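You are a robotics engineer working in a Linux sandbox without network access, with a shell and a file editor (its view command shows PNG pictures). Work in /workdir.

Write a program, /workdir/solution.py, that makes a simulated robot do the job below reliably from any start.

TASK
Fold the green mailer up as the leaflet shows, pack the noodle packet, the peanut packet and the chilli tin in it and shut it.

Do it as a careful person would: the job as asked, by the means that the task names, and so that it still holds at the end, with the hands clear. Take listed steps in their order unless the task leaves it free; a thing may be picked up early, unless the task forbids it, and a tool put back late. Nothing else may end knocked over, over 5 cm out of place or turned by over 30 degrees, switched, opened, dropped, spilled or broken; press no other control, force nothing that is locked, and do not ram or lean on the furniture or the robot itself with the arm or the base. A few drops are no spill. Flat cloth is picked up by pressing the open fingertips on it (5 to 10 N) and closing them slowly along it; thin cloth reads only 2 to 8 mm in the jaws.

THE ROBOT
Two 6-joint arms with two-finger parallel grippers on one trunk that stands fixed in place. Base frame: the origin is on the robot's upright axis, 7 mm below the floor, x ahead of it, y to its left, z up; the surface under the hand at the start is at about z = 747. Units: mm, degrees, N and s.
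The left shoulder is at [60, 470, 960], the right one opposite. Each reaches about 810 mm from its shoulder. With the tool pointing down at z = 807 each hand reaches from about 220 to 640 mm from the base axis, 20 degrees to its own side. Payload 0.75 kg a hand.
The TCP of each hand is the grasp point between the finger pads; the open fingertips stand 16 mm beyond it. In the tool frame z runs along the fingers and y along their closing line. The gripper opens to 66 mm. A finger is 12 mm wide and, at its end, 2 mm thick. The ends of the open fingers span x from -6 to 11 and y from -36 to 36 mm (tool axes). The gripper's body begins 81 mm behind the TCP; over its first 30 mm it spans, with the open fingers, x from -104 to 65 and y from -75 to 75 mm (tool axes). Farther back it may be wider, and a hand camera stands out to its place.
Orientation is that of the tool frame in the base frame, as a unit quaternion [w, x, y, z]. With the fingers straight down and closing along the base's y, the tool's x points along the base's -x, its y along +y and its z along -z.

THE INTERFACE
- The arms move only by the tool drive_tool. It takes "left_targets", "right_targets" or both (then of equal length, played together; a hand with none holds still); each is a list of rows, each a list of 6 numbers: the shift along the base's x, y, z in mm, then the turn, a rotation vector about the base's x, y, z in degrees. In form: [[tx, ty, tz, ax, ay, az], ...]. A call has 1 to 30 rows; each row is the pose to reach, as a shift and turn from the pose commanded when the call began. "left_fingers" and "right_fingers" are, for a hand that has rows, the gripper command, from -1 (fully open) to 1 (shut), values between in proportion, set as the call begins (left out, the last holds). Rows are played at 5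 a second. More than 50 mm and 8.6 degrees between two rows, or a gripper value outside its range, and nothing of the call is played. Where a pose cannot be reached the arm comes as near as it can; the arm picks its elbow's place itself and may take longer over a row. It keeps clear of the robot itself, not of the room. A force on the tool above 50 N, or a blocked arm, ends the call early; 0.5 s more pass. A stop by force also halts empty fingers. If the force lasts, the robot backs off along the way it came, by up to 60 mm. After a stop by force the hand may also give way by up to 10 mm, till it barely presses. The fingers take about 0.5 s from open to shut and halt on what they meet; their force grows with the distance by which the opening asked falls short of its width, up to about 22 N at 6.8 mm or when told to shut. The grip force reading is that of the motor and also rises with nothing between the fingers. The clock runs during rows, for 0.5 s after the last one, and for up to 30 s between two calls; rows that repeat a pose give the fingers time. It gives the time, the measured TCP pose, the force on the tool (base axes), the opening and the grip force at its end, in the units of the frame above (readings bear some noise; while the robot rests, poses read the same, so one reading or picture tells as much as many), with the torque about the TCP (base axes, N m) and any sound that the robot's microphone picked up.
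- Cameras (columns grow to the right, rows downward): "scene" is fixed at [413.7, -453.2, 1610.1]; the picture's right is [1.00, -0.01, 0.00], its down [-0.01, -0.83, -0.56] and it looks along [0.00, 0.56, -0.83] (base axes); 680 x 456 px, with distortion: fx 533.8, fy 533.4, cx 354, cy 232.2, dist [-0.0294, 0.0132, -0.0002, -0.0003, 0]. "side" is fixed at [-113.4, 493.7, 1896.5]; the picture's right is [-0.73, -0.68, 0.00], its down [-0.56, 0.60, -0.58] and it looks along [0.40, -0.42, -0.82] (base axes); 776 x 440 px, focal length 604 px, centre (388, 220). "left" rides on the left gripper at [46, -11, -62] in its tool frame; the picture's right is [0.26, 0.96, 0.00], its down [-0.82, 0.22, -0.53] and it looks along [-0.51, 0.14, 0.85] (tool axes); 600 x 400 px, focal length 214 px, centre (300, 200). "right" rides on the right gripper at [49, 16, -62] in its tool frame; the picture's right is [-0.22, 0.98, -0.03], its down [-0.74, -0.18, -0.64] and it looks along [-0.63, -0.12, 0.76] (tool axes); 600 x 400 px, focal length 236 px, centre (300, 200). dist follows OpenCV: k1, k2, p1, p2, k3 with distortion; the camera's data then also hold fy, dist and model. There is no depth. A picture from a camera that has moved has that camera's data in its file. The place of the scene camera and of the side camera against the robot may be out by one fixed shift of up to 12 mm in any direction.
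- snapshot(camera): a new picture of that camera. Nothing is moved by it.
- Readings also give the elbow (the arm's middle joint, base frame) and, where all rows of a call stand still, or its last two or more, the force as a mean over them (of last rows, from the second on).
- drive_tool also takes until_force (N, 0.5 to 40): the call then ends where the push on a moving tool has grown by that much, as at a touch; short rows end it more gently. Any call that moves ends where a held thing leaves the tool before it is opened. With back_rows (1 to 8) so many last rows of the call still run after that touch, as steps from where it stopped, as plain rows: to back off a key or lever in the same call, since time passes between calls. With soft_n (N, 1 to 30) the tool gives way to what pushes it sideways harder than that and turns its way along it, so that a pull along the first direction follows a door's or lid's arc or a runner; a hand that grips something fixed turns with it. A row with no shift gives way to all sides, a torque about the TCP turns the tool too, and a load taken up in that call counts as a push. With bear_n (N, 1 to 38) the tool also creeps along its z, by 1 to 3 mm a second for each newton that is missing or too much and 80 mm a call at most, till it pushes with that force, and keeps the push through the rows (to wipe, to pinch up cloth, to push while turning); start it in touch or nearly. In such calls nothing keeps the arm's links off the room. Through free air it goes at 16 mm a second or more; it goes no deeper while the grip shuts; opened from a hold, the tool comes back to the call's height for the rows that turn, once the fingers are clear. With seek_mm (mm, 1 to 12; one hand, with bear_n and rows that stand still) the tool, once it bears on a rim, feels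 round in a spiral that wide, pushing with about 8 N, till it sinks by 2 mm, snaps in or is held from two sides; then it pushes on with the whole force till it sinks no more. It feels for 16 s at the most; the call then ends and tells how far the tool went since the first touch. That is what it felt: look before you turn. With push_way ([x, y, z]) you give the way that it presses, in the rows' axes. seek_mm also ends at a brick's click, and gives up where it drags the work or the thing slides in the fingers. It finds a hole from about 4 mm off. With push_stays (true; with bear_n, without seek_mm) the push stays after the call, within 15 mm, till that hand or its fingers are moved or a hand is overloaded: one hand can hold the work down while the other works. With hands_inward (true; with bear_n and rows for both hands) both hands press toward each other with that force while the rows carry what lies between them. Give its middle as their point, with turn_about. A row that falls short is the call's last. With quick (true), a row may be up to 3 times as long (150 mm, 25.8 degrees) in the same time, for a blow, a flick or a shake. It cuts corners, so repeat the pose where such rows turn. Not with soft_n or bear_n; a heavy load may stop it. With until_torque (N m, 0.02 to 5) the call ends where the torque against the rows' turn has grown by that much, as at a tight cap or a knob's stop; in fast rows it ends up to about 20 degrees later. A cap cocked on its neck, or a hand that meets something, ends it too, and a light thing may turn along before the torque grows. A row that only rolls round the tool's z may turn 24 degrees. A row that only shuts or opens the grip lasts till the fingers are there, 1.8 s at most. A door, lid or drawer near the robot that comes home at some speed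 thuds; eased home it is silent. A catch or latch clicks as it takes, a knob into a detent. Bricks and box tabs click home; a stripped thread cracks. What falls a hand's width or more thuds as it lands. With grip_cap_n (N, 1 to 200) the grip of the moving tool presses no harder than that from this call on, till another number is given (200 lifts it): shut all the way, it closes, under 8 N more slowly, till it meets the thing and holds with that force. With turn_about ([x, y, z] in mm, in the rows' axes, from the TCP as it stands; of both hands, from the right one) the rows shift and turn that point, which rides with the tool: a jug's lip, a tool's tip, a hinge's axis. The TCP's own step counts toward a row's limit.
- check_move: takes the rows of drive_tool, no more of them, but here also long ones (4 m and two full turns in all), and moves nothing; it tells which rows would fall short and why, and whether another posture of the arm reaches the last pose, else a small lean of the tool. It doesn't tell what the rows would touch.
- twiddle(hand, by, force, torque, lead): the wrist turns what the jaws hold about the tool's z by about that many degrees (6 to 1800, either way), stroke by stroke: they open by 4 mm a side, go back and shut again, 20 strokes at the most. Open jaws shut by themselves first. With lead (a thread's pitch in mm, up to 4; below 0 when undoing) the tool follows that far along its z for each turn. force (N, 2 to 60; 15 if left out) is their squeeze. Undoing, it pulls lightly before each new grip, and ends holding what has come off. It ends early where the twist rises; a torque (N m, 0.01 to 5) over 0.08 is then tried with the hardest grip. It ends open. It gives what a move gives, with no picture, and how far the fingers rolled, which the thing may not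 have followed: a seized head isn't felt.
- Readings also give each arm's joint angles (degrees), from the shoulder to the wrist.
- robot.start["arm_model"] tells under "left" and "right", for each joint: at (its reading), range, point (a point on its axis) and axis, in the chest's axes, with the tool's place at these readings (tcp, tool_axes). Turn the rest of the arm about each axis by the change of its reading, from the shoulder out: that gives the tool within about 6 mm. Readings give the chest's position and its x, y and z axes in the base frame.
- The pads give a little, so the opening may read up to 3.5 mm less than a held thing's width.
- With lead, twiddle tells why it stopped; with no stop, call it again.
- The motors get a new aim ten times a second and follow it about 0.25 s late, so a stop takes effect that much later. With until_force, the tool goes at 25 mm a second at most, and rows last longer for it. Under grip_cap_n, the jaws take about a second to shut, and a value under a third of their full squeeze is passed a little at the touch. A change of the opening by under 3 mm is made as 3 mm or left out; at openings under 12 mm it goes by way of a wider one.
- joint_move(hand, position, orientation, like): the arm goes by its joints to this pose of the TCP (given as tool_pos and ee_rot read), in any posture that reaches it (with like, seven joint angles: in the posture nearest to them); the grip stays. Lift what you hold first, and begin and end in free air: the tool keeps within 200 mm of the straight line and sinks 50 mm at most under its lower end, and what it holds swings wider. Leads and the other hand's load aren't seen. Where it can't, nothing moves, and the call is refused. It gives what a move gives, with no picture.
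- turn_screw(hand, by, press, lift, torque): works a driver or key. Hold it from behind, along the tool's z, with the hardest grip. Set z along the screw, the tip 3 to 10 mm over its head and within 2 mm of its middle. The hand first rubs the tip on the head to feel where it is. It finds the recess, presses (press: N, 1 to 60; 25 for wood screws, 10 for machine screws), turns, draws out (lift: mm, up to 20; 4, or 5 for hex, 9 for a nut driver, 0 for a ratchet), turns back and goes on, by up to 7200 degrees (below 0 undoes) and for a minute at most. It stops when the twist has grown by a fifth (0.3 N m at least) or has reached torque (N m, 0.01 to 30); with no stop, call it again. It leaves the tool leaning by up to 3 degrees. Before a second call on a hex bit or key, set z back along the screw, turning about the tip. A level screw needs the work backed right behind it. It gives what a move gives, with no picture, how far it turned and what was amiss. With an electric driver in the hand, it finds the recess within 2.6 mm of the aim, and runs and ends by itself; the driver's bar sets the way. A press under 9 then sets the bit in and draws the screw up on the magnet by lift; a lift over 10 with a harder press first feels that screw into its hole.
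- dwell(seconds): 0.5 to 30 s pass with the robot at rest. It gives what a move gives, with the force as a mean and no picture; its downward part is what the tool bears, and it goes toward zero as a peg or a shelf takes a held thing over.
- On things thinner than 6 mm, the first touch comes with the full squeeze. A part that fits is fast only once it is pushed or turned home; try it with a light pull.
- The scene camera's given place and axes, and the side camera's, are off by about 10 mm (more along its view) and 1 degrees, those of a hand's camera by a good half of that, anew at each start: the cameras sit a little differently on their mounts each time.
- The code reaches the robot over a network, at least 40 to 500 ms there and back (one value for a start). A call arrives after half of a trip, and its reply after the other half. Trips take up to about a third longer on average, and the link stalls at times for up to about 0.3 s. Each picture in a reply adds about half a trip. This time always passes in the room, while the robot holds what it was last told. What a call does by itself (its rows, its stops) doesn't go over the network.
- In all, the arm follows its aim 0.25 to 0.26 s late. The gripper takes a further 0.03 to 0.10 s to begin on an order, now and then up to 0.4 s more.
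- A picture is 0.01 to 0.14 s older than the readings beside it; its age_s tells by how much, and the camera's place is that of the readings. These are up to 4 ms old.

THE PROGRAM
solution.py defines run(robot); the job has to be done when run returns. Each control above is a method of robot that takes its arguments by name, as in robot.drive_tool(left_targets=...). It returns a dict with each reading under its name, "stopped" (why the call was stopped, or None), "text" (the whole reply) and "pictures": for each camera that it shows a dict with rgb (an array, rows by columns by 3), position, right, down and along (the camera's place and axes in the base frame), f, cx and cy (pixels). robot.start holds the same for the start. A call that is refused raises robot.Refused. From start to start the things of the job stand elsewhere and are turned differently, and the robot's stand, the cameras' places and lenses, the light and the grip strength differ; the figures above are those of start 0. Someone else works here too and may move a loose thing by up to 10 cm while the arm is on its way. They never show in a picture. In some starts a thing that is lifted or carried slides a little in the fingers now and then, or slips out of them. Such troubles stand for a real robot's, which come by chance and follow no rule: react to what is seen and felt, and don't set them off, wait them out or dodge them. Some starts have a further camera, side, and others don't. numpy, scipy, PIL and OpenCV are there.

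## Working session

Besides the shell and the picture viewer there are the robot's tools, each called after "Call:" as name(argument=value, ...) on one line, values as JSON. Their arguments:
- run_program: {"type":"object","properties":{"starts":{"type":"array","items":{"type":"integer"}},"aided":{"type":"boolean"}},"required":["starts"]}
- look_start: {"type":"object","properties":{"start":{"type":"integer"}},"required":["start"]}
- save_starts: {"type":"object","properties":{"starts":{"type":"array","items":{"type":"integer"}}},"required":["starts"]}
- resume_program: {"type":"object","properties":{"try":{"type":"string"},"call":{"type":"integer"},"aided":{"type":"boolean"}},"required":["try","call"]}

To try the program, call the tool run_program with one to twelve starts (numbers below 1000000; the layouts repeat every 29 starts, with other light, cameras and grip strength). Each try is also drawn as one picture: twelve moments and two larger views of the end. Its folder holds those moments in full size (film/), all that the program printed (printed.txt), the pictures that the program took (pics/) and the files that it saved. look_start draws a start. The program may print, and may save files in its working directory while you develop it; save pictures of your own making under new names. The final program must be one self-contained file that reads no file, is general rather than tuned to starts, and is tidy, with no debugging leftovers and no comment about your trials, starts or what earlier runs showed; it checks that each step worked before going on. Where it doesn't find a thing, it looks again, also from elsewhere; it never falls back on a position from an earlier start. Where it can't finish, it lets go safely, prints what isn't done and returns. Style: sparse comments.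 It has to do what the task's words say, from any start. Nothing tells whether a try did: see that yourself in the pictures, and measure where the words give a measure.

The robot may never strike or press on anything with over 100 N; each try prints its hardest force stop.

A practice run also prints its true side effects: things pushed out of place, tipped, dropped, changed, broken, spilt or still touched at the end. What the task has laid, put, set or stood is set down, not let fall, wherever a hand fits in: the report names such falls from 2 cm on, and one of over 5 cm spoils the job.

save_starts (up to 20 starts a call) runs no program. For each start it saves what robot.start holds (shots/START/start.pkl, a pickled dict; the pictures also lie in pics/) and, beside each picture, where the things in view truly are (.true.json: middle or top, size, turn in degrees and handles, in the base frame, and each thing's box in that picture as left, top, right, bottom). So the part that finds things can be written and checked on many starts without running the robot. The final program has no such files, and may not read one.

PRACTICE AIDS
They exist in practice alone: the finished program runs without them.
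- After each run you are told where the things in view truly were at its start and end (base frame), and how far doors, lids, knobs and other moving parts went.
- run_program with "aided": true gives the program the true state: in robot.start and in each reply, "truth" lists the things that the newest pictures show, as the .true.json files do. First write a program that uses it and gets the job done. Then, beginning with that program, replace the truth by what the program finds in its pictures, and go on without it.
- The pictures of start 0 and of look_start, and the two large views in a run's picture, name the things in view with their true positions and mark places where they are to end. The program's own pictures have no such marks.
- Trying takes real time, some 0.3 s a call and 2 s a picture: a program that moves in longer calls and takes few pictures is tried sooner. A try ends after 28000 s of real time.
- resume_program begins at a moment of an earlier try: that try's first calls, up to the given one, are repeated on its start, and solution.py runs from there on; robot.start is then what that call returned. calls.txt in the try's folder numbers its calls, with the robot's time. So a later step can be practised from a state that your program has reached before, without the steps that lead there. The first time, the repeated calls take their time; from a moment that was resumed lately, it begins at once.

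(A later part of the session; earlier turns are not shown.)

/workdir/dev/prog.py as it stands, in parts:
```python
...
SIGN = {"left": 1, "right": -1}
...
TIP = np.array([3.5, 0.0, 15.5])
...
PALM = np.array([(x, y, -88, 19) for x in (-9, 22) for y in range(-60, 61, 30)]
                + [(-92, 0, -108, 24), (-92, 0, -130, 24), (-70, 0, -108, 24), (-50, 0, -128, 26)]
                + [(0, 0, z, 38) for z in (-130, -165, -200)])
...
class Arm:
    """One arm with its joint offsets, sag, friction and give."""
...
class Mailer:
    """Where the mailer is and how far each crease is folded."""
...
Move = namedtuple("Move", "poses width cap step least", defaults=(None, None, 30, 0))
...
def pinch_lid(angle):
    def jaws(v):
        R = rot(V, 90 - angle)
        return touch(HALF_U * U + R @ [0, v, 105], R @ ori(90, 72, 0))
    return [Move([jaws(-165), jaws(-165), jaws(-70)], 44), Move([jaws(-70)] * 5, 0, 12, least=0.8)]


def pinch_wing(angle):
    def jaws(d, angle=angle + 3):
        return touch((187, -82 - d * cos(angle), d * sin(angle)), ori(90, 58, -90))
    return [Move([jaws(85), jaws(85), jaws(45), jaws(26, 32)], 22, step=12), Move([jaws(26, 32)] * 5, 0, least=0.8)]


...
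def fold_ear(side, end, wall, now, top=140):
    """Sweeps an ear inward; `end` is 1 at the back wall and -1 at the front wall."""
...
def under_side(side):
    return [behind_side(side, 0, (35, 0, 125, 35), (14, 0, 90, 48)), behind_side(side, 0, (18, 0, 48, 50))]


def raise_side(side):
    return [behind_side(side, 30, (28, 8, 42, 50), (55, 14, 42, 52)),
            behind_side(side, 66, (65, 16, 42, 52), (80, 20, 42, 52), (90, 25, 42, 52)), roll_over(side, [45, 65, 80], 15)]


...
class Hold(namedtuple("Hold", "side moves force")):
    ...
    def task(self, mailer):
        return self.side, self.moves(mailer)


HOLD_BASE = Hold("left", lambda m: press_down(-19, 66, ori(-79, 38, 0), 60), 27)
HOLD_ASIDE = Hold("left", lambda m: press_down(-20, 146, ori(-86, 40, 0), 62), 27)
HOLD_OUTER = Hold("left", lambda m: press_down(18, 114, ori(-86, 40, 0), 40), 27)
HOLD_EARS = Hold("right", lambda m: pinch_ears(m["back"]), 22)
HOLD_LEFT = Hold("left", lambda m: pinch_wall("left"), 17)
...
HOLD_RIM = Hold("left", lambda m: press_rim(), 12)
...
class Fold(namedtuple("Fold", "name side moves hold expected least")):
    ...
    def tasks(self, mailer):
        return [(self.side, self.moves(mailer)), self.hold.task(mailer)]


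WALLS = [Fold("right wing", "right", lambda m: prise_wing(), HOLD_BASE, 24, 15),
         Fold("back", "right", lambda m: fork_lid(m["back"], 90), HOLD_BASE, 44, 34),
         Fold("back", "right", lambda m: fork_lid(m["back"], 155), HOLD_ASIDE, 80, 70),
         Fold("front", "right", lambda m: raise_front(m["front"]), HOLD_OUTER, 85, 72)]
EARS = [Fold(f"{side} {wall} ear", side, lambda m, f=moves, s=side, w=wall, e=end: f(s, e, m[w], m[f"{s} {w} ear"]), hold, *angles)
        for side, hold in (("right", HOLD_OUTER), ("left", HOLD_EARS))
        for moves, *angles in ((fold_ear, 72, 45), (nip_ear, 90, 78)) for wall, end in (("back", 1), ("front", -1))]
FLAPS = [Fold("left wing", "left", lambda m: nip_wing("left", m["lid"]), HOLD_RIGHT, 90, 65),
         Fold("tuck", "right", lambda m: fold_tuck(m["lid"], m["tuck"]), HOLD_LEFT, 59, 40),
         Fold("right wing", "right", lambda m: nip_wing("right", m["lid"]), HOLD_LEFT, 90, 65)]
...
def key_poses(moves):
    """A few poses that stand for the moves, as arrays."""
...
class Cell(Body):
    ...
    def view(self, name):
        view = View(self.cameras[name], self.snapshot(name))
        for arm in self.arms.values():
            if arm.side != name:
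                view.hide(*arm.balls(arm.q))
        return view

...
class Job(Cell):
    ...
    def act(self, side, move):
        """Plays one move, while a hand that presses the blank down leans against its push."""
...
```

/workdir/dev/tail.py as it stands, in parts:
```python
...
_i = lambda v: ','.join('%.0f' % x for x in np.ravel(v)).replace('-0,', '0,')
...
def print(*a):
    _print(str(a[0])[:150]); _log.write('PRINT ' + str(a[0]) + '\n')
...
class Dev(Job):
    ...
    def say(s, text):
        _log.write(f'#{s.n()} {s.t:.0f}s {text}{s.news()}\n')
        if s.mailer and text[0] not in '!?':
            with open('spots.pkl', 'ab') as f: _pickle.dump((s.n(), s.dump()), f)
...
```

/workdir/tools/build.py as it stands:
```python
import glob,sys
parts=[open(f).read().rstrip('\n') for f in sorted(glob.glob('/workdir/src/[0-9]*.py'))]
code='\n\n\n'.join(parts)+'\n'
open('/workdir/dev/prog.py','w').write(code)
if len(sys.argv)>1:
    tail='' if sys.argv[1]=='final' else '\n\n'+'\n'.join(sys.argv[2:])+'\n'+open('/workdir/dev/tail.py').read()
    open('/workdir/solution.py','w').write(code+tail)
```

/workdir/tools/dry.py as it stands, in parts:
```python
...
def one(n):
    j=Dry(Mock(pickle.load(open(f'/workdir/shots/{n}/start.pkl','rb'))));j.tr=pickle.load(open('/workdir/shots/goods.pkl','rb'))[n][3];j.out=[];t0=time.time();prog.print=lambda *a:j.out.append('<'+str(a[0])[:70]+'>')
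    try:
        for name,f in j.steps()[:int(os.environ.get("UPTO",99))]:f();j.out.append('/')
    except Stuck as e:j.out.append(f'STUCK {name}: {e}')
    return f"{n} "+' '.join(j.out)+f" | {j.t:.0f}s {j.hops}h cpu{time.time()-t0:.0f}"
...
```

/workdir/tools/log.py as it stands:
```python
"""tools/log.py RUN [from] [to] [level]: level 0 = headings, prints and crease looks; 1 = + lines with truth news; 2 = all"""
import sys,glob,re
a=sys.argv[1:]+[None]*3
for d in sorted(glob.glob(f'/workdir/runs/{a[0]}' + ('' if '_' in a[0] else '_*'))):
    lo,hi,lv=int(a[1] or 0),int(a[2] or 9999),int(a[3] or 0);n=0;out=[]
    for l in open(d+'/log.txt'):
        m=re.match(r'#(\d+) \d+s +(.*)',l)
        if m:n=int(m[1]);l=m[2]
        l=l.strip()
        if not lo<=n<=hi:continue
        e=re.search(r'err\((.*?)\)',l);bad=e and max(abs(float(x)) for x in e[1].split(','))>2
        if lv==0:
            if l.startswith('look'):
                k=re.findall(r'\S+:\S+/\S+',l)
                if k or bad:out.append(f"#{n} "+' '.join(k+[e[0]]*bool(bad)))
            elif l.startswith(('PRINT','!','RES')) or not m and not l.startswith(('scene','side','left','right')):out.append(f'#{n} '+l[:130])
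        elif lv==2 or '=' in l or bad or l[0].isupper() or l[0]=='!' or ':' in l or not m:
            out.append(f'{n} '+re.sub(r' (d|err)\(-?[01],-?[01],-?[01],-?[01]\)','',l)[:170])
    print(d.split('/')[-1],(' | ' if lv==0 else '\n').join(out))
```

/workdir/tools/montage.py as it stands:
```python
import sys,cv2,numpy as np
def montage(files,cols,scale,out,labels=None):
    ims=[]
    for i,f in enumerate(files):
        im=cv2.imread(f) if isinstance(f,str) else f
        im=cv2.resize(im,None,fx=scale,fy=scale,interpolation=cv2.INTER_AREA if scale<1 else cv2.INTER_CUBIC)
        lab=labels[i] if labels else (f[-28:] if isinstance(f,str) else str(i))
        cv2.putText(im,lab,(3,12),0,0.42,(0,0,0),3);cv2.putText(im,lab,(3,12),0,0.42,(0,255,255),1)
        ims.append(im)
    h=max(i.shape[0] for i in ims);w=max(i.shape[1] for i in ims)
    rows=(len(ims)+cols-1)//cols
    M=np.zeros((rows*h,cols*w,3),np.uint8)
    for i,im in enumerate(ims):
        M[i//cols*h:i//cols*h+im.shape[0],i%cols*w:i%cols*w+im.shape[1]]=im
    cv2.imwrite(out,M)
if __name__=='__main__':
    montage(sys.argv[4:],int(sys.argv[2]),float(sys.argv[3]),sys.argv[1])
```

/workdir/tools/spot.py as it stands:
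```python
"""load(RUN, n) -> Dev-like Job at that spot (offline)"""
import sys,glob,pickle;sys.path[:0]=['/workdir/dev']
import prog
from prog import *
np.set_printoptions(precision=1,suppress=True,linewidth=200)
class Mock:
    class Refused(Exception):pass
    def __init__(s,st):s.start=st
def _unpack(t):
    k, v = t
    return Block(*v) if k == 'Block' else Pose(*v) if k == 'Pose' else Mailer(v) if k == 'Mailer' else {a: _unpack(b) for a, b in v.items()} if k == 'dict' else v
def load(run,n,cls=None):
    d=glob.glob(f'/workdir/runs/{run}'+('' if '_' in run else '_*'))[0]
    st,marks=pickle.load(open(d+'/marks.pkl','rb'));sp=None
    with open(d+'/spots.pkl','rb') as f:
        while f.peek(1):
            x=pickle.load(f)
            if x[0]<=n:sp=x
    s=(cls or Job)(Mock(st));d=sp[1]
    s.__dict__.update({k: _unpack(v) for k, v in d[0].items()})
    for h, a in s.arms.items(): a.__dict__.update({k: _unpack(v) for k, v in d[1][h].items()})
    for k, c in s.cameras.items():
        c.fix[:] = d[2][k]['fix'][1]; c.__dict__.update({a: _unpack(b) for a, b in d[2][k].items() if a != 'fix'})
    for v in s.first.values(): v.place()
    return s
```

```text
truly, parts that move: green mailer front wall turns from 90 (shut) to 0 (open) degrees: 0 at the start, 0 to 143.8 on the way, 89.5 at the end; green mailer right front ear turns from 90 (shut) to 0 (open) degrees: -0 at the start, -10.8 to 172 on the way, 89.5 at the end; green mailer right outer wall turns from 90 (shut) to 0 (open) degrees: -0 at the start, -0.2 to 90.4 on the way, 89.6 at the end; green mailer left front ear turns from 90 (shut) to 0 (open) degrees: -0 at the start, -28.1 to 172 on the way, 89.5 at the end; green mailer right wall top turns from 90 (shut) to 0 (open) degrees: 0 at the start,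 0 to 99.6 on the way, 82.5 at the end; green mailer back wall turns from 90 (shut) to 0 (open) degrees: -0 at the start, -0 to 91.2 on the way, 90.9 at the end; green mailer left inner wall turns from 90 (shut) to 0 (open) degrees: 0 at the start, 0 to 111.4 on the way, 100.2 at the end; green mailer left outer wall turns from 90 (shut) to 0 (open) degrees: -0 at the start, -0.1 to 90.6 on the way, 89.7 at the end
marks 0:0 1:95 2:151 3:195 4:296 5:343 6:383 7:460 8:524 9:549 sim 879 real 1567

start 22: the program ran to its end; ended at 194 s after 110 calls; force stops 3, the hardest at 52 N; side effects: none; picture: runs/140_start22/film.png
truly, at the start (base frame, mm): green mailer middle [317.0, -180.0, 732.0], turned -137.0 degrees; noodle packet middle [458.0, 101.0, 747.0], turned 49.0 degrees; green mailer inside top [319.0, -183.0, 733.0], turned -137.0 degrees; peanut packet middle [384.0, 147.0, 747.0], turned -102.0 degrees; chilli tin middle [305.0, 135.0, 747.0], turned 147.0 degrees; small goods board middle [387.0, 126.0, 734.0], turned 83.0 degrees; green mailer left front ear middle [342.0, -38.0, 732.0], turned to -0.0 degrees (shut 90.0, open 0.0); green mailer front wall middle [257.0, -115.0, 732.0], turned to 0.0 degrees (shut 90.0, open 0.0); green mailer left outer wall middle [408.0, -95.0, 732.0], turned to -0.0 degrees (shut 90.0, open 0.0); green mailer back wall middle [376.0, -244.0, 732.0], turned to -0.0 degrees (shut 90.0, open 0.0); green mailer left wall top middle [434.0, -71.0, 732.0], turned to 0.0 degrees (shut 90.0, open 0.0); green mailer left back ear middle [460.0, -165.0, 732.0], turned to 0.0 degrees (shut 90.0, open 0.0); green mailer left inner wall middle [459.0, -48.0, 732.0], turned to 0.0 degrees (shut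 90.0, open 0.0); green mailer right outer wall middle [225.0, -264.0, 732.0], turned to -0.0 degrees (shut 90.0, open 0.0); green mailer right front ear middle [173.0, -194.0, 732.0], turned to -0.0 degrees (shut 90.0, open 0.0); green mailer right back ear middle [291.0, -321.0, 732.0], turned to 0.0 degrees (shut 90.0, open 0.0)
truly, at the end (base frame, mm): green mailer middle [273.0, -217.0, 732.0], turned -114.0 degrees; noodle packet middle [458.0, 101.0, 747.0], turned 49.0 degrees; peanut packet middle [384.0, 147.0, 747.0], turned -102.0 degrees; chilli tin middle [305.0, 135.0, 747.0], turned 147.0 degrees; green mailer right lid wing middle [391.0, -383.0, 735.0], turned to 8.5 degrees (shut 90.0, open 0.0); green mailer right back ear middle [306.0, -357.0, 732.0], turned to 0.0 degrees (shut 90.0, open 0.0); green mailer right inner wall middle [195.0, -395.0, 732.0], turned to 0.0 degrees (shut 90.0, open 0.0); green mailer right outer wall middle [223.0, -331.0, 732.0], turned to 0.0 degrees (shut 90.0, open 0.0); green mailer lid middle [433.0, -286.0, 732.0], turned to -0.0 degrees (shut 90.0, open 0.0); green mailer back wall middle [354.0, -252.0, 732.0], turned to 0.0 degrees (shut 90.0, open 0.0); green mailer tuck flap middle [509.0, -320.0, 732.0], turned to 0.1 degrees (shut 90.0, open 0.0); napkin middle [542.0, 278.0, 746.0], its own corners [[579.0, 316.0, 749.0], [622.0, 185.0, 739.0], [480.0, 229.0, 731.0], [460.0, 376.0, 731.0]], 25% lying open; green mailer left lid wing middle [475.0, -190.0, 732.0], turned to 0.0 degrees (shut 90.0, open 0.0); green mailer left back ear middle [398.0, -146.0, 732.0], turned to 0.0 degrees (shut 90.0, open 0.0); green mailer front wall middle [192.0, -182.0, 732.0], turned to 0.0 degrees (shut 90.0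, open 0.0); small goods board middle [387.0, 126.0, 734.0], turned 83.0 degrees
truly, parts that move: green mailer left front ear turns from 90 (shut) to 0 (open) degrees: -0 at the start, -0 to -0 on the way, 0 at the end; green mailer front wall turns from 90 (shut) to 0 (open) degrees: 0 at the start, 0 to 0 on the way, 0 at the end; green mailer left outer wall turns from 90 (shut) to 0 (open) degrees: -0 at the start, -0 to -0 on the way, 0 at the end; green mailer back wall turns from 90 (shut) to 0 (open) degrees: -0 at the start, -0 to 0.4 on the way, 0 at the end; green mailer left wall top turns from 90 (shut) to 0 (open) degrees: 0 at the start, 0 to 0 on the way, 0 at the end; green mailer left back ear turns from 90 (shut) to 0 (open) degrees: 0 at the start, 0 to 0 on the way, 0 at the end; green mailer left inner wall turns from 90 (shut) to 0 (open) degrees: 0 at the start, 0 to 0 on the way, 0 at the end; green mailer right outer wall turns from 90 (shut) to 0 (open) degrees: -0 at the start, -0 to -0 on the way, 0 at the end
folding the right wing: stopped in row 17 (right hand): the force on the tool passed its limit at 50 N (the readings are from after the stop); the com
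folding the right wing: stopped in row 16 (right hand): the force on the tool passed its limit at 52 N (the readings are from after the stop); the com
folding the right wing: stopped in row 16 (right hand): the force on the tool passed its limit at 50 N (the readings are from after the stop); the com
folding the right wing: the fingers lost their hold
STUCK step 1: the right wing does not stay folded
marks 0:0 1:51 sim 193 real 231
```

```bash
cd /workdir; python3 tools/log.py 140_start2 160 200 2 | cut -c1-190
```

```text
140_start2 162 look (385,-76,732,-2) front:86/86
162 STEP 3 folding the ears in
162 CREASE right back ear
163 go1 r(94,-165,22) e(0,0,0) L(0,0,0) w34
164 r(81,-124,12) e(2,-2,0) L(1,2,-4) w0 Rbe=1
166 r(28,-65,14) e(0,-1,-0) L(-6,-6,5) w0 back=79 Rbe=138
167 r(33,-165,25) e(-1,0,-1) L(-5,-5,6) w0 Rbe=78
168 go1 r(151,-163,219) e(0,-1,-4) L(0,0,-0) w0
172 look (385,-76,732,-2) Rbe:79/78
172 CREASE right front ear
174 go2 r(-99,-116,82) e(0,0,0) L(2,3,-2) w0
175 r(-87,-118,11) e(-1,-1,-1) L(-2,-2,-0) w0 Rfe=-4
176 !  stopped in row 12 (right hand): the force on the tool passed its limit at 60 N (the readings are from after the stop); the commanded pose is now the measured one M=380
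176 r(-35,-121,15) e(0,0,0) L(0,0,0) w0
176 PRINT folding the right front ear: stopped in row 12 (right hand): the force on the tool passed its limit at 60 N (the readings are from after the stop); the commanded po
177 r(-52,-132,52) e(-19,21,-4) L(-1,-23,20) w66 F33 M=393,-87,749,3,10 Rfe=17 Rtop=1 Louter=9 Lbe=-23
178 l(19,105,6) e(0,-4,-0) L(-3,5,-22) w40 F41 M=394,-91,749,4,10
179 !  stopped (left hand): the force on the tool passed its limit at 62 N (the readings are from after the stop); the commanded pose is now the measured one M=398,-91,755,4,
182 go3 r(129,-185,255) e(-2,1,-1) L(3,1,-1) w66 M=489,-160,889,53,50 front=69 Linner=4 Rfe=12 Router=-2 Rtop=-2 back=59 Louter=6
182 go4 r(129,-185,255) e(-2,1,-1) L(3,1,-1) w66
187 go1 r(-30,-366,227) e(0,0,-0) L(-2,0,1) w66 M=416,-306,790,8,75 front=84 Linner=1 Rfe=-2 Router=2 Lfe=-16 Louter=1 Lbe=-6
188 l(21,105,8) e(-2,2,-5) L(1,-1,-0) w40
189 l(19,107,28) e(-2,2,-5) L(-1,1,4) w40
191 go2 l(-66,514,228) e(0,0,0) L(-1,0,-0) w40 back=74 Rwing=3
192 go1 l(131,209,299) e(-1,-1,0) L(0,0,0) w40
192 PRINT STUCK step 3: the mailer does not look as it should
197 go1 l(-66,514,229) e(1,1,1) L(-1,0,-0) w40
197 PRINT marks 0:0 1:54 2:123 3:162 sim 368 real 588
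```

```bash
cd /workdir && python3 tools/log.py 140_start12 494 640 1 | cut -c1-170
```

```text
140_start12 494 r(49,-56,129) e(0,-1,-0) L(2,4,-2) w40 Rwing=134
495 r(55,-55,129) e(-2,0,0) L(2,3,-3) w6 Rwing=172
496 r(46,-140,130) e(0,0,1) L(0,0,-2) w44 Rwing=95
500 look (371,-67,748,-10) Rwing:96/95
500 STEP 8 shutting the lid
515 go3 r(31,-1,187) e(4,-1,13) L(1,4,-5) w46 tuck=61
516 r(36,1,160) e(-2,1,3) L(0,0,-2) w58 tuck=57
517 r(31,1,145) e(3,1,5) L(-1,0,-3) w58 tuck=50
518 !  stopped in row 3 (right hand): the held thing left the tool; the commanded pose is now the measured one M=363,-66,747,-13,0 back=91 lid=0 tuck=22
520 r(-24,-1,85) e(5,-1,6) L(1,6,-4) w41 lid=59 tuck=15
521 r(-36,0,81) e(3,0,8) L(1,4,-9) w42 lid=75 tuck=-70
522 r(-42,1,62) e(-3,1,-2) L(0,-2,-10) w41 lid=92 tuck=-86
523 r(-44,-1,159) e(-2,-2,-3) L(-1,-3,5) w40 lid=50 tuck=-32
527 look (366,-65,748,-13) d(-5,2,0,-3) lid:50/50 tuck:99/-32
527 CREASE tuck
527 PLACE (375,-64,748,-4)
539 ! refused
542 r(-43,-58,105) e(5,-6,6) L(5,23,-7) w39 lid=44 Rwing=127
543 r(33,-50,175) e(-3,2,4) L(0,-3,-5) w0 lid=5 Rwing=97
544 r(12,-51,188) e(-1,1,3) L(-1,-4,-8) w0 back=89 lid=23 Rwing=95
545 r(-5,-148,201) e(-2,2,3) L(1,-1,-13) w30 lid=25
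550 look (367,-64,748,-13) tuck:-23/-32
553 r(90,-51,208) e(-2,1,2) L(1,0,-2) w2 lid=-3 tuck=-28
555 r(16,-55,186) e(3,-3,1) L(2,8,-3) w2 M=375,-74,749,-6,1 lid=14 tuck=57
556 r(-2,-149,199) e(1,1,1) L(-2,-3,2) w30 M=375,-74,747,-6,0 lid=17 tuck=45
560 look (378,-72,748,-6) d(11,-9,0,7) tuck:55/45
574 r(28,2,143) e(0,2,3) L(-3,-4,0) w58 lid=36
576 r(-26,1,84) e(2,1,5) L(2,4,-5) w42 back=91 lid=86 tuck=39
577 r(-40,0,74) e(-1,0,2) L(0,-1,1) w42 lid=82 tuck=36
578 r(-38,2,67) e(1,2,2) L(-1,-2,-13) w42 lid=87 tuck=17
579 r(-37,1,166) e(1,-1,-1) L(0,1,-1) w42 lid=50 tuck=33
583 look (379,-72,748,-6) lid:49/50 tuck:34/33
583 CREASE tuck
587 r(61,-53,206) e(-2,-1,-1) L(1,2,-2) w2 back=89 lid=-8 tuck=31
589 r(15,-54,184) e(2,-2,-1) L(0,1,-1) w2 M=388,-72,750,2,1 lid=15 tuck=55
590 r(-3,-149,198) e(1,1,0) L(-1,-2,1) w30 M=388,-72,747,2,0 tuck=48
594 look (392,-71,748,2) d(13,1,0,7) tuck:59/48
594 PLACE (376,-81,748,-3)
608 r(37,1,152) e(9,1,13) L(-5,-4,-4) w60 lid=-6 tuck=99
609 r(21,-1,136) e(0,-1,-5) L(-2,-2,5) w43 M=345,-71,753,2,1 lid=-23 tuck=134
610 !  stopped in row 6 (right hand): the held thing left the tool; the commanded pose is now the measured one M=347,-74,747,2,0 lid=4
611 r(-23,0,83) e(6,0,4) L(-4,-3,-1) w41 back=91 lid=35 tuck=126
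612 r(-26,-1,84) e(13,-1,11) L(-5,-1,-7) w42 M=327,-75,747,1,0 lid=1
614 r(-24,-2,178) e(1,-3,-6) L(-3,-3,5) w41 M=333,-74,820,2,9 lid=-17 tuck=117
615 go1 r(-18,-89,251) e(1,-2,-2) L(-1,0,1) w41 M=337,-143,897,-14,6
624 PRINT STUCK step 8: the mailer does not look as it should
629 go1 l(-38,512,213) e(0,-1,1) L(-1,0,-0) w0 M=343,-414,852,-90,11 peanut=339,-125,908,-7,6 chilli=337,-194,904,-76,6
629 PRINT marks 0:0 1:52 2:121 3:169 4:270 5:321 6:360 7:435 8:500 sim 953 real 1855
```

```bash
cd /workdir && grep -h "tuck:" runs/140_*/log.txt runs/13[78]_*/log.txt | grep -o "\(lid:[^ ]* \)\?tuck:[^ ]*" | tr '\n' ' '; echo; python3 tools/log.py 140_start12 460 515 2 | grep -i "look\|tuck\|lid=" | cut -c1-170
```

```text
tuck:56/57 lid:83/91 tuck:85/88 tuck:56/57 lid:86/91 tuck:86/88 tuck:55/57 lid:88/92 tuck:88/88 tuck:54/57 lid:83/91 tuck:90/88 tuck:120/57 lid:50/50 tuck:99/-32 tuck:-23/-32 tuck:55/45 lid:49/50 tuck:34/33 tuck:59/48 tuck:54/58 lid:85/91 tuck:84/88 tuck:52/58 lid:91/91 tuck:85/88 tuck:53/57 lid:85/91 tuck:86/88 tuck:55/57 lid:80/92 tuck:93/88 lid:84/92 tuck:90/88 tuck:53/56 lid:50/50 tuck:42/42 lid:53/52 tuck:44/44 lid:54/53 tuck:16/44 tuck:55/55 
466 look (372,-67,748,-11) Lwing:88/95
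466 CREASE tuck
477 look (371,-67,748,-10)
483 r(12,-51,186) e(-2,1,1) L(-2,-4,-1) w2 lid=4 tuck=66
484 r(-4,-150,199) e(0,0,2) L(0,0,-4) w30 lid=1 tuck=57
488 look (371,-67,748,-10) tuck:120/57
492 r(26,-64,117) e(4,0,3) L(2,3,-1) w0 lid=-2 Rwing=125
500 look (371,-67,748,-10) Rwing:96/95
507 look (371,-67,748,-11)
512 look (371,-67,748,-10)
515 go3 r(31,-1,187) e(4,-1,13) L(1,4,-5) w46 tuck=61
```

```bash
cd /workdir && python3 tools/views.py 140_start12 486 487 488
```

```text
(no output)
```

View /workdir/view/a.png

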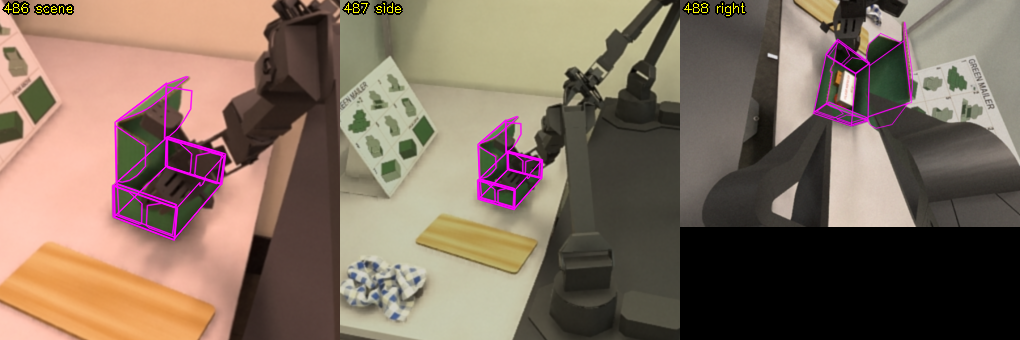

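```bash
cd /workdir && grep "^#17[56] " runs/140_start2/log.txt | cut -c170-400; grep -A4 CAL runs/140_start2/log.txt; for s in 0 1 2 3 5 7 10 11 12 13 15; do grep -A4 -m1 "CREASE right front ear" runs/140_start$s/log.txt | grep " r(" | grep -v go | head -2 | cut -d' ' -f5- | tr '\n' '|' | cut -c1-200; echo; done; python3 tools/log.py 140_start2 123 162 1 | cut -c1-170
```

```text
d one M=380,-80,734,-2,1 Rfe=38 Router=-5 Rtop=4

#54 84s CAL bias 4.9 3.0 0.3 0.1
   scene 5.5 -3.8 1.3 -0.4 -0.1 -0.6
   right -0.6 -0.4 -0.1 2.9 -1.2 -3.4 5.2 1.0 -10.9 0.3 0.2 -0.0
   left 0.7 0.0 -0.1 -2.6 -0.7 -0.3 4.7 4.4 8.3 0.0 0.0 -0.1
   side 3.2 -2.8 -8.9 -0.2 -0.5 -0.2
r(-87,-116,9) e(-1,0,0) L(1,1,-3) w0 Rfe=4|r(-28,-65,15) e(2,-1,-0) L(-5,-4,-1) w0 front=77 Rfe=133|

r(-87,-115,11) e(-1,2,-0) L(-2,-5,7) w0 Rfe=-2|r(-26,-66,15) e(2,-2,1) L(-1,1,-0) w0 M=378,-154,750,0,0 front=79 Rfe=139|

r(-87,-118,11) e(-1,-1,-1) L(-2,-2,-0) w0 Rfe=-4|r(-35,-121,15) e(0,0,0) L(0,0,0) w0|

r(-87,-116,12) e(-2,1,-0) L(1,0,-1) w0 Rfe=-3|r(-26,-65,14) e(2,-1,1) L(1,2,-3) w0 front=79 Rfe=134|

r(-87,-116,11) e(-2,0,-1) L(-1,0,-2) w0 Rfe=-3|r(-27,-65,14) e(1,-1,1) L(-2,0,2) w0 Rfe=135 front=80|

r(-86,-117,10) e(-1,0,-1) L(2,3,-7) w0 Rfe=-0|r(-27,-65,14) e(2,-1,1) L(-3,-2,1) w0 front=78 Rfe=134|

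r(-87,-116,10) e(-1,0,-0) L(5,5,-4) w0 Rfe=1|r(-27,-66,15) e(2,-2,1) L(2,4,-5) w0 front=76 Rfe=132|

r(-88,-116,10) e(-2,0,-1) L(-1,-2,0) w0 Rfe=-2|r(-28,-66,15) e(1,-2,0) L(-3,-1,1) w0 front=77 Rfe=134|

r(-87,-116,12) e(-2,1,-0) L(-1,-2,-0) w0 Rfe=-4|r(-26,-66,14) e(2,-2,1) L(0,1,-0) w0 front=80 Rfe=133|

r(-86,-118,11) e(-1,-2,-0) L(1,1,-4) w0 Rfe=-4|r(-27,-67,14) e(1,-3,-0) L(-2,1,0) w0 M=444,-191,746,15,0 front=80 Rfe=139|

r(-87,-116,11) e(-2,0,0) L(0,-1,4) w0 Rfe=2|r(-27,-65,15) e(2,-1,1) L(1,2,1) w0 front=76 Rfe=132|

140_start2 123 look (351,-72,732,-18) back:85/85
123 STEP 2 raising the front wall
123 CREASE front
123 PLACE (365,-74,732,-21)
127 r(68,-70,105) e(0,0,1) L(1,3,-4) w2 lid=1
131 PLACE (389,-77,732,-3)
133 r(66,-70,105) e(0,0,0) L(0,0,-3) w2 M=380,-80,732,-2,0 back=82
153 r(-80,30,45) e(-3,0,-1) L(8,4,0) w58 M=380,-80,736,-2,2 front=36 Louter=2
154 r(-47,30,58) e(5,0,5) L(4,0,-1) w49 M=380,-80,732,-2,0 front=76 Louter=-0
155 r(4,30,31) e(7,0,-1) L(2,-3,-7) w34 front=153 Rfe=-47 Lfe=-47
156 r(-55,29,96) e(-2,-1,-1) L(-1,-1,1) w34 front=86 Rfe=-21 Lfe=-21
162 look (385,-76,732,-2) front:86/86
162 STEP 3 folding the ears in
162 CREASE right back ear
```

```bash
cd /workdir && cat > dev/t.py <<'E'
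def TRY(j):
    m = fold_ear("right", -1, 86, -21)[1]
    for k in range(0, 14, 2):
        j.act("right", Move(m.poses[k:k + 2]))
        j.view("right"); j.say("RES " + " ".join("%.1f" % j.A.get(n, 0) for n in ("front", "right front ear", "right outer", "right top", "left outer")) + " z%.1f t%.1f" % (j.M[2], j.M[4]) + " q" + _i(j.arms["right"].q))
E
python3 tools/build.py dev "RESUME=('140_start2',3,175)" "$(cat dev/t.py)"; python3 tools/log.py 140_start22 50 110 1 | cut -c1-150 | grep -v "^5. *\(spot\|scene\|side\)" | head -30;  python3 tools/log.py 140_start0 305 345 2 | cut -c1-150
```

```text
140_start22 51 spot chilli (304,132,746) 1.27 err(-1,-3,-1,33)
51 CAL bias -5.3 -2.0 -1.2 -1.0
51 right -1.4 -0.2 0.3 1.9 2.1 0.9 -4.1 0.4 1.4 0.1 0.2 0.3
51 left 0.8 0.0 0.1 -0.5 -1.0 -0.3 -0.9 3.2 5.2 0.2 -0.5 -0.3
51 STEP 1 raising the back wall
51 CREASE right wing
51 PLACE (303,-216,731,-6)
54 r(-125,53,70) e(4,0,0) L(-1,1,-1) w0 M=284,-237,732,-31,0
60 !  stopped in row 17 (right hand): the force on the tool passed its limit at 50 N (the readings are from after the stop); the commanded pose is now
60 PRINT folding the right wing: stopped in row 17 (right hand): the force on the tool passed its limit at 50 N (the readings are from after the stop)
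61 r(285,-76,52) e(-6,5,-3) L(-6,-7,13) w66 M=275,-225,732,-28,0
66 look (270,-226,731,-29) d(-9,12,0,3) Rwing:-3/0
66 PLACE (302,-205,731,-4)
68 !  stopped in row 16 (right hand): the force on the tool passed its limit at 52 N (the readings are from after the stop); the commanded pose is now
68 PRINT folding the right wing: stopped in row 16 (right hand): the force on the tool passed its limit at 52 N (the readings are from after the stop)
69 r(285,-77,52) e(-1,1,-3) L(-5,-4,9) w66 M=273,-222,732,-27,0
74 look (268,-224,731,-28) d(-2,3,0,1) Rwing:-0/0
74 PLACE (303,-203,731,-5)
76 !  stopped in row 16 (right hand): the force on the tool passed its limit at 50 N (the readings are from after the stop); the commanded pose is now
76 PRINT folding the right wing: stopped in row 16 (right hand): the force on the tool passed its limit at 50 N (the readings are from after the stop)
77 r(283,-77,50) e(-2,0,-5) L(-7,-5,12) w66 M=268,-216,732,-26,0
82 look (262,-217,731,-26) d(-5,6,0,2) Rwing:-1/0
96 r(191,-106,8) e(4,0,1) L(-2,4,1) w54 Rwing=4
97 r(184,-108,4) e(-3,-1,-0) L(0,-1,-2) w66 M=270,-216,732,-25,0 Rwing=1
99 r(187,-91,48) e(0,5,2) L(1,2,-0) w20 Rwing=8
99 PRINT folding the right wing: the fingers lost their hold
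105 look (266,-218,731,-25) d(3,0,0,2) Rwing:8/8
105 PRINT STUCK step 1: the right wing does not stay folded
107 l(-17,66,6) e(1,0,1) L(-2,2,1) w60 M=273,-217,732,-24,0
110 PRINT marks 0:0 1:51 sim 193 real 231
140_start0 305 look (399,-98,748,-6)
305 STEP 5 locking the right side
305 PLACE (399,-98,748,-6)
308 go3 r(-1,-255,110) e(-1,0,0) L(-1,-1,1) w28
309 r(0,-249,37) e(0,0,0) L(0,-1,0) w0 back=87
310 l(-3,97,22) e(0,0,-0) L(-1,1,-13) w9 M=398,-89,778,-6,19
311 r(0,-206,34) e(0,0,-0) L(1,0,4) w0
312 l(-2,88,22) e(1,-1,-0) L(-6,6,-8) w9 M=399,-96,750,-6,1 front=88 Router=16 Rtop=8 Rinner=7
313 l(-2,88,22) e(0,0,-0) L(0,1,-10) w9
315 look (400,-100,748,-6) d(1,-2,0,0) Router:21/16
316 r(3,-161,85) e(0,-1,0) L(-1,0,1) w30 Router=55
317 r(12,-105,82) e(5,-8,-2) L(0,5,-1) w65 M=407,-90,749,-5,0 Router=90 Rtop=4 Rwing=92 Rinner=2
318 r(29,-88,58) e(23,-19,5) L(1,14,-12) w65 M=425,-73,749,-3,0 Rfe=106 Rtop=11 Rbe=106 Rwing=111 Rinner=-1
318 PRINT locking the right side: the right hand was held off its way
319 r(23,-124,96) e(1,-2,0) L(3,3,-5) w66 M=407,-87,749,-5,0 Router=81 Rtop=3 Rbe=94 Rwing=65 Rinner=2
320 l(4,98,21) e(0,0,-0) L(1,-1,-14) w9
321 r(21,-126,96) e(-1,-1,0) L(-1,0,-0) w66
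322 r(21,-126,121) e(0,0,0) L(-2,-2,2) w66 Rwing=58
325 go3 r(-27,-345,213) e(0,0,0) L(0,0,0) w66 Rfe=93
326 l(4,98,21) e(0,0,0) L(1,-1,-1) w9
327 l(-20,128,98) e(1,2,-5) L(-1,1,2) w28
328 go1 l(-112,532,212) e(0,1,0) L(-1,-1,-1) w28 Router=46
329 go1 r(-162,-191,280) e(0,0,1) L(-2,-4,2) w66
333 look (408,-91,748,-6) d(8,8,0,-0) Router:46/46 Rtop:0/1 Rinner:4/1
334 go1 l(-38,98,106) e(-3,-2,1) L(2,-1,-2) w28
337 look (408,-91,748,-6)
338 l(2,90,48) e(0,0,3) L(1,-1,-4) w31
339 l(3,88,47) e(1,-2,2) L(0,0,-1) w9 M=407,-89,749,-6,0
340 l(3,88,47) e(0,0,0) L(0,0,-15) w9
341 l(3,87,48) e(0,-1,0) L(2,-2,-18) w9
344 look (409,-92,748,-6)
344 PLACE (409,-92,748,-6)
```

Call:
resume_program(try="140_start2", call=175, aided=true)

```text
start 2: the program ran to its end; ended at 333 s after 11 calls; force stops 1, the hardest at 53 N; side effects: kit box right front ear is still touched; kit box left side is still touched; picture: runs/141_start2/film.png
truly, at the start (base frame, mm): green mailer middle [346.0, -75.0, 732.0], turned -108.0 degrees; noodle packet middle [377.0, 270.0, 748.0], turned 150.0 degrees; green mailer inside top [350.0, -76.0, 733.0], turned -108.0 degrees; peanut packet middle [474.0, 223.0, 747.0], turned 65.0 degrees; chilli tin middle [572.0, 212.0, 747.0], turned -169.0 degrees; small goods board middle [467.0, 245.0, 735.0], turned -102.0 degrees; green mailer front wall middle [263.0, -48.0, 732.0], turned to 0.0 degrees (shut 90.0, open 0.0); napkin middle [594.0, 448.0, 746.0], its own corners [[627.0, 489.0, 749.0], [682.0, 362.0, 739.0], [536.0, 393.0, 731.0], [504.0, 538.0, 731.0]], 25% lying open; green mailer left inner wall middle [406.0, 110.0, 732.0], turned to 0.0 degrees (shut 90.0, open 0.0); green mailer right front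 ear middle [228.0, -158.0, 732.0], turned to -0.0 degrees (shut 90.0, open 0.0); green mailer right outer wall middle [308.0, -194.0, 732.0], turned to -0.0 degrees (shut 90.0, open 0.0); green mailer left front ear middle [299.0, 61.0, 732.0], turned to -0.0 degrees (shut 90.0, open 0.0); green mailer left wall top middle [396.0, 77.0, 732.0], turned to 0.0 degrees (shut 90.0, open 0.0); green mailer right wall top middle [297.0, -227.0, 732.0], turned to 0.0 degrees (shut 90.0, open 0.0); green mailer back wall middle [430.0, -102.0, 732.0], turned to -0.0 degrees (shut 90.0, open 0.0); green mailer left outer wall middle [385.0, 44.0, 732.0], turned to -0.0 degrees (shut 90.0, open 0.0)
truly, at the end (base frame, mm): green mailer middle [380.0, -80.0, 734.0], turned -92.0 degrees; noodle packet middle [377.0, 270.0, 748.0], turned 150.0 degrees; green mailer inside top [384.0, -80.0, 736.0], turned -92.0 degrees; peanut packet middle [474.0, 223.0, 747.0], turned 65.0 degrees; chilli tin middle [572.0, 212.0, 747.0], turned -169.0 degrees; green mailer right front ear middle [340.0, -187.0, 764.0], turned to 36.9 degrees (shut 90.0, open 0.0); green mailer left outer wall middle [385.0, 45.0, 732.0], turned to 1.5 degrees (shut 90.0, open 0.0); green mailer right outer wall middle [375.0, -204.0, 734.0], turned to -6.1 degrees (shut 90.0, open 0.0); green mailer left wall top middle [387.0, 80.0, 732.0], turned to 0.7 degrees (shut 90.0, open 0.0); green mailer left back ear middle [455.0, 32.0, 760.0], turned to -16.8 degrees (shut 90.0, open 0.0); green mailer right wall top middle [373.0, -239.0, 732.0], turned to 4.4 degrees (shut 90.0, open 0.0); green mailer left inner wall middle [388.0, 114.0, 732.0], turned to -0.0 degrees (shut 90.0, open 0.0); green mailer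 right inner wall middle [372.0, -273.0, 732.0], turned to 0.6 degrees (shut 90.0, open 0.0); green mailer left front ear middle [325.0, 37.0, 763.0], turned to -21.4 degrees (shut 90.0, open 0.0); green mailer right back ear middle [415.0, -175.0, 771.0], turned to 77.8 degrees (shut 90.0, open 0.0); green mailer left lid wing middle [464.0, 25.0, 848.0], turned to 0.0 degrees (shut 90.0, open 0.0)
truly, parts that move: green mailer front wall turns from 90 (shut) to 0 (open) degrees: 0 at the start, 0 to 153.3 on the way, 85.5 at the end; green mailer left inner wall turns from 90 (shut) to 0 (open) degrees: 0 at the start, 0 to 0 on the way, -0 at the end; green mailer right front ear turns from 90 (shut) to 0 (open) degrees: -0 at the start, -47.1 to 36.9 on the way, 36.9 at the end; green mailer right outer wall turns from 90 (shut) to 0 (open) degrees: -0 at the start, -6.1 to 0.2 on the way, -6.1 at the end; green mailer left front ear turns from 90 (shut) to 0 (open) degrees: -0 at the start, -47.1 to 1.4 on the way, -21.4 at the end; green mailer left wall top turns from 90 (shut) to 0 (open) degrees: 0 at the start, 0 to 0.7 on the way, 0.7 at the end; green mailer right wall top turns from 90 (shut) to 0 (open) degrees: 0 at the start, 0 to 4.9 on the way, 4.4 at the end; green mailer back wall turns from 90 (shut) to 0 (open) degrees: -0 at the start, -0 to 88.1 on the way, 78.6 at the end
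STUCK step 3: stopped in row 2 (right hand): the force on the tool passed its limit at 53 N (the readings are from after the stop); the commanded pose
marks 0:0 1:54 2:123 3:175 sim 333 real 17
```

```bash
cd /workdir && python3 tools/log.py 141 170 300 2 | cut -c1-150
```

```text
141_start2 175 STEP 3 folding the ears in
176 r(-74,-125,13) e(-2,1,-0) L(-2,-4,-2) w0 Rfe=7
177 RES 85.5 6.7 0.0 0.0 -0.0 z732.0 t0.0 q25,32,135,97,44,-151
178 r(-60,-127,14) e(-2,2,0) L(0,-2,-1) w0 Rfe=18
179 RES 85.5 18.5 0.0 0.0 -0.0 z732.0 t0.0 q24,32,133,93,45,-147
180 r(-48,-125,14) e(-3,1,-0) L(-1,-3,0) w0 Rfe=28
181 RES 85.5 28.1 0.0 0.0 0.1 z732.0 t0.0 q23,33,130,91,45,-144
182 r(-38,-122,14) e(-5,-2,-0) L(2,3,-3) w0 Rfe=35 Router=-4 Rtop=2
183 RES 85.5 34.9 -3.7 2.5 0.9 z733.0 t1.0 q23,33,128,89,44,-141
184 r(-36,-120,15) e(-12,-10,0) L(15,22,-26) w0 F47 M=380,-80,734,-2,1 Router=-6 Rtop=5
185 RES 85.5 36.0 -6.1 4.9 1.5 z734.0 t2.0 q23,33,128,88,44,-137
186 !  stopped in row 2 (right hand): the force on the tool passed its limit at 53 N (the readings are from after the stop); the commanded pose is now
186 r(-36,-120,15) e(0,0,0) L(0,0,0) w0
186 PRINT STUCK step 3: stopped in row 2 (right hand): the force on the tool passed its limit at 53 N (the readings are from after the stop); the comm
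186 PRINT marks 0:0 1:54 2:123 3:175 sim 333 real 17
```

```bash
cd /workdir && ls runs/141_start2/film runs/141_start2/pics | head -40; cat tools/raw.py | head; python3 - <<'E'
import cv2,glob,numpy as np
a=cv2.imread('/workdir/runs/141_start2/film.png');print(a.shape)
f=sorted(glob.glob('/workdir/runs/141_start2/pics/*right.png'));b=np.hstack([cv2.imread(f[-3]),cv2.imread(f[-1])])
c=a[-a.shape[0]*2//5:];c=cv2.resize(c,(1200,c.shape[0]*1200//c.shape[1]))
cv2.imwrite('/workdir/view/a.png',np.vstack([b,c]))
E
```

```text
runs/141_start2/film:
00_0s.png
01_20s.png
02_42s.png
03_61s.png
04_79s.png
05_102s.png
06_125s.png
07_164s.png
08_194s.png
09_234s.png
10_299s.png
11_333s.png

runs/141_start2/pics:
213_right.json
213_right.png
215_right.json
215_right.png
217_right.json
217_right.png
219_right.json
219_right.png
222_right.json
222_right.png
import sys;sys.path.insert(0,'/workdir/tools')
from views import *
T=[];L=[]
for a in sys.argv[1:]:
    run,N=a.split(':');N=[int(k) for k in N.split(',')]
    for r in records(run):
        if r['n'] in N:T.append(cv2.resize(cv2.imdecode(r['data']['rgb'],1)[...,::-1],(420,280),interpolation=cv2.INTER_AREA));L.append(f"{run[4:]} {r['n']}")
montage(T,min(3,len(T)),1,'/workdir/view/a.png',L)
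(1000, 1280, 3)
```

View /workdir/view/a.png

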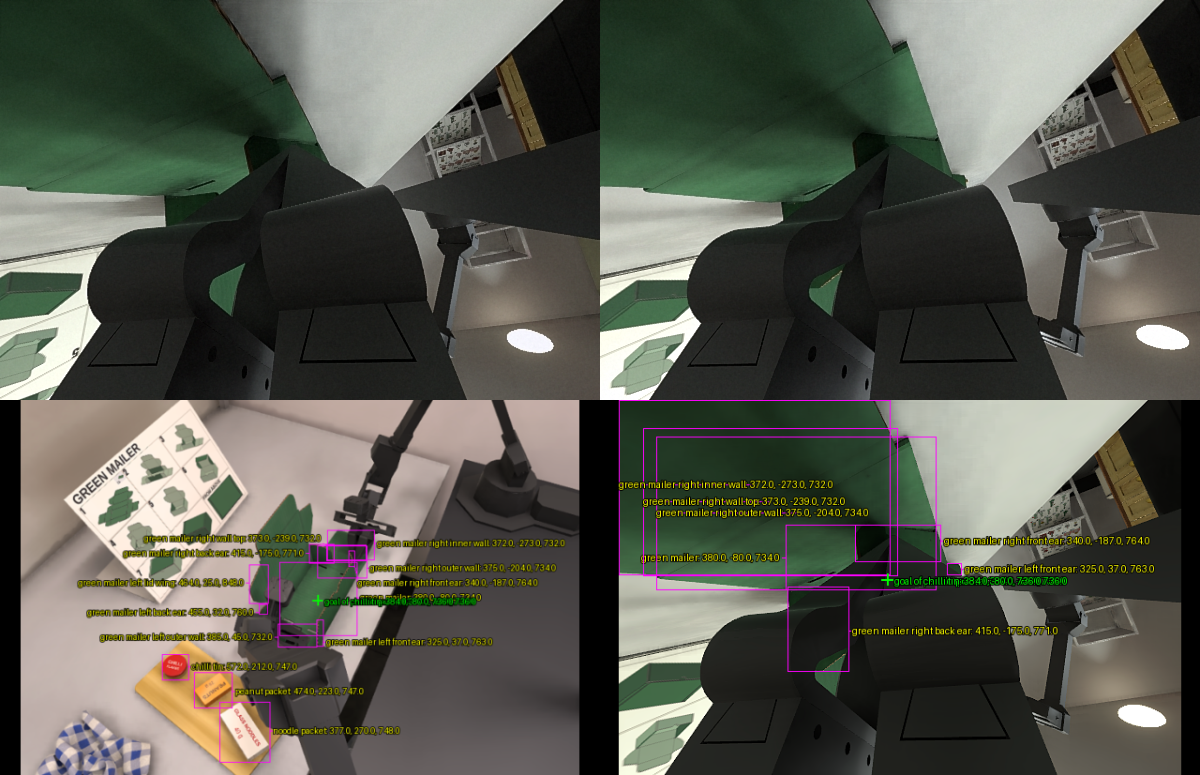

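```bash
cd /workdir && cat > tools/low.py <<'E'
import sys;sys.path[:0]=['/workdir/tools']
from spot import *
import glob
np.set_printoptions(precision=0,suppress=True,linewidth=200)
L={h:[] for h in SIGN};N=sorted(int(f.split('/')[3]) for f in glob.glob('/workdir/shots/[0-9]*/start.pkl'))
for n in N:
    st=pickle.load(open(f'/workdir/shots/{n}/start.pkl','rb'))
    for h in SIGN:L[h].append(Arm(st,h).lens)
for h in SIGN:L[h]=np.array(L[h]);print(h,L[h].min(0),L[h].max(0),'start2',L[h][2])
m=Mailer([0,0,0,0]);m['back']=m['front']=80
T=[(f.name,*f.tasks(k)[0]) for f in WALLS for k in (Mailer([0,0,0,0]),)]+[(f.name,*f.tasks(m)[0]) for f in EARS+FLAPS]+[('hold',*h.task(m)) for h in (HOLD_BASE,HOLD_ASIDE,HOLD_OUTER,HOLD_EARS,HOLD_LEFT,HOLD_RIM)]
T+=[('wingh','right',pinch_wing(24)),('lidh','right',pinch_lid(44)),('under','left',under_side('left')+raise_side('left')),('under','right',under_side('right')+raise_side('right'))]
for name,h,mv in T:
    k=key_poses(mv);z=np.array([(k.p+k.R@(l-TIP))[:,2].min() for l in L[h]]);pz=((k.p[:,None]+(PALM[:,:3]-TIP)@np.swapaxes(k.R,1,2))[...,2]-PALM[:,3]).min()
    if z.min()<50 or pz<20:print(name,h,'lens z %.0f..%.0f'%(z.min(),z.max()),'s2 %.0f'%z[2],'palm %.0f'%pz,np.array(N)[np.argsort(z)[:6]],np.sort(z)[:6])
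E
python3 tools/low.py
```

```text
left [ 42. -21. -66.] [ 55.  -7. -59.] start2 [ 51. -11. -65.]
right [ 43.   6. -68.] [ 54.  19. -61.] start2 [ 44.  11. -63.]
back right lens z 71..81 s2 80 palm 14 [32 22 12 15  1 34] [71. 72. 73. 73. 73. 73.]
back right lens z 28..37 s2 37 palm 14 [34 22  1 38 32 10] [28. 28. 28. 29. 29. 29.]
right back ear right lens z 26..34 s2 33 palm 42 [22 32 34 38  1 10] [26. 27. 27. 27. 28. 28.]
right front ear right lens z 28..36 s2 35 palm 41 [22 32 12  1 38 15] [28. 28. 30. 30. 30. 30.]
right back ear right lens z 22..32 s2 31 palm 30 [32 22 34  1 12 15] [22. 23. 23. 23. 23. 24.]
right front ear right lens z 20..30 s2 30 palm 30 [34  1 32 22 38 10] [20. 20. 20. 21. 21. 21.]
left back ear left lens z 24..33 s2 30 palm 42 [30 23  5  9  3 13] [24. 25. 25. 25. 26. 26.]
left front ear left lens z 26..36 s2 31 palm 41 [23 13 35 21 30  5] [26. 27. 27. 27. 27. 28.]
left back ear left lens z 21..32 s2 26 palm 30 [23 30 13 24 21 28] [21. 21. 21. 22. 22. 23.]
left front ear left lens z 18..29 s2 24 palm 30 [30 13 23  5  9 14] [18. 19. 20. 20. 20. 21.]
hold left lens z 35..43 s2 40 palm 57 [23  5 35  3 30  9] [35. 36. 36. 36. 36. 36.]
hold left lens z 32..40 s2 37 palm 54 [23  5 30 35  3 13] [32. 33. 33. 33. 33. 33.]
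hold left lens z 32..40 s2 37 palm 54 [23  5 30 35  3 13] [32. 33. 33. 33. 33. 33.]
hold right lens z 50..57 s2 55 palm 67 [22  0 32  8 39 38] [50. 51. 52. 52. 52. 52.]
wingh right lens z 61..73 s2 65 palm -1 [39 31  9  8 29 16] [61. 61. 62. 62. 64. 65.]
```

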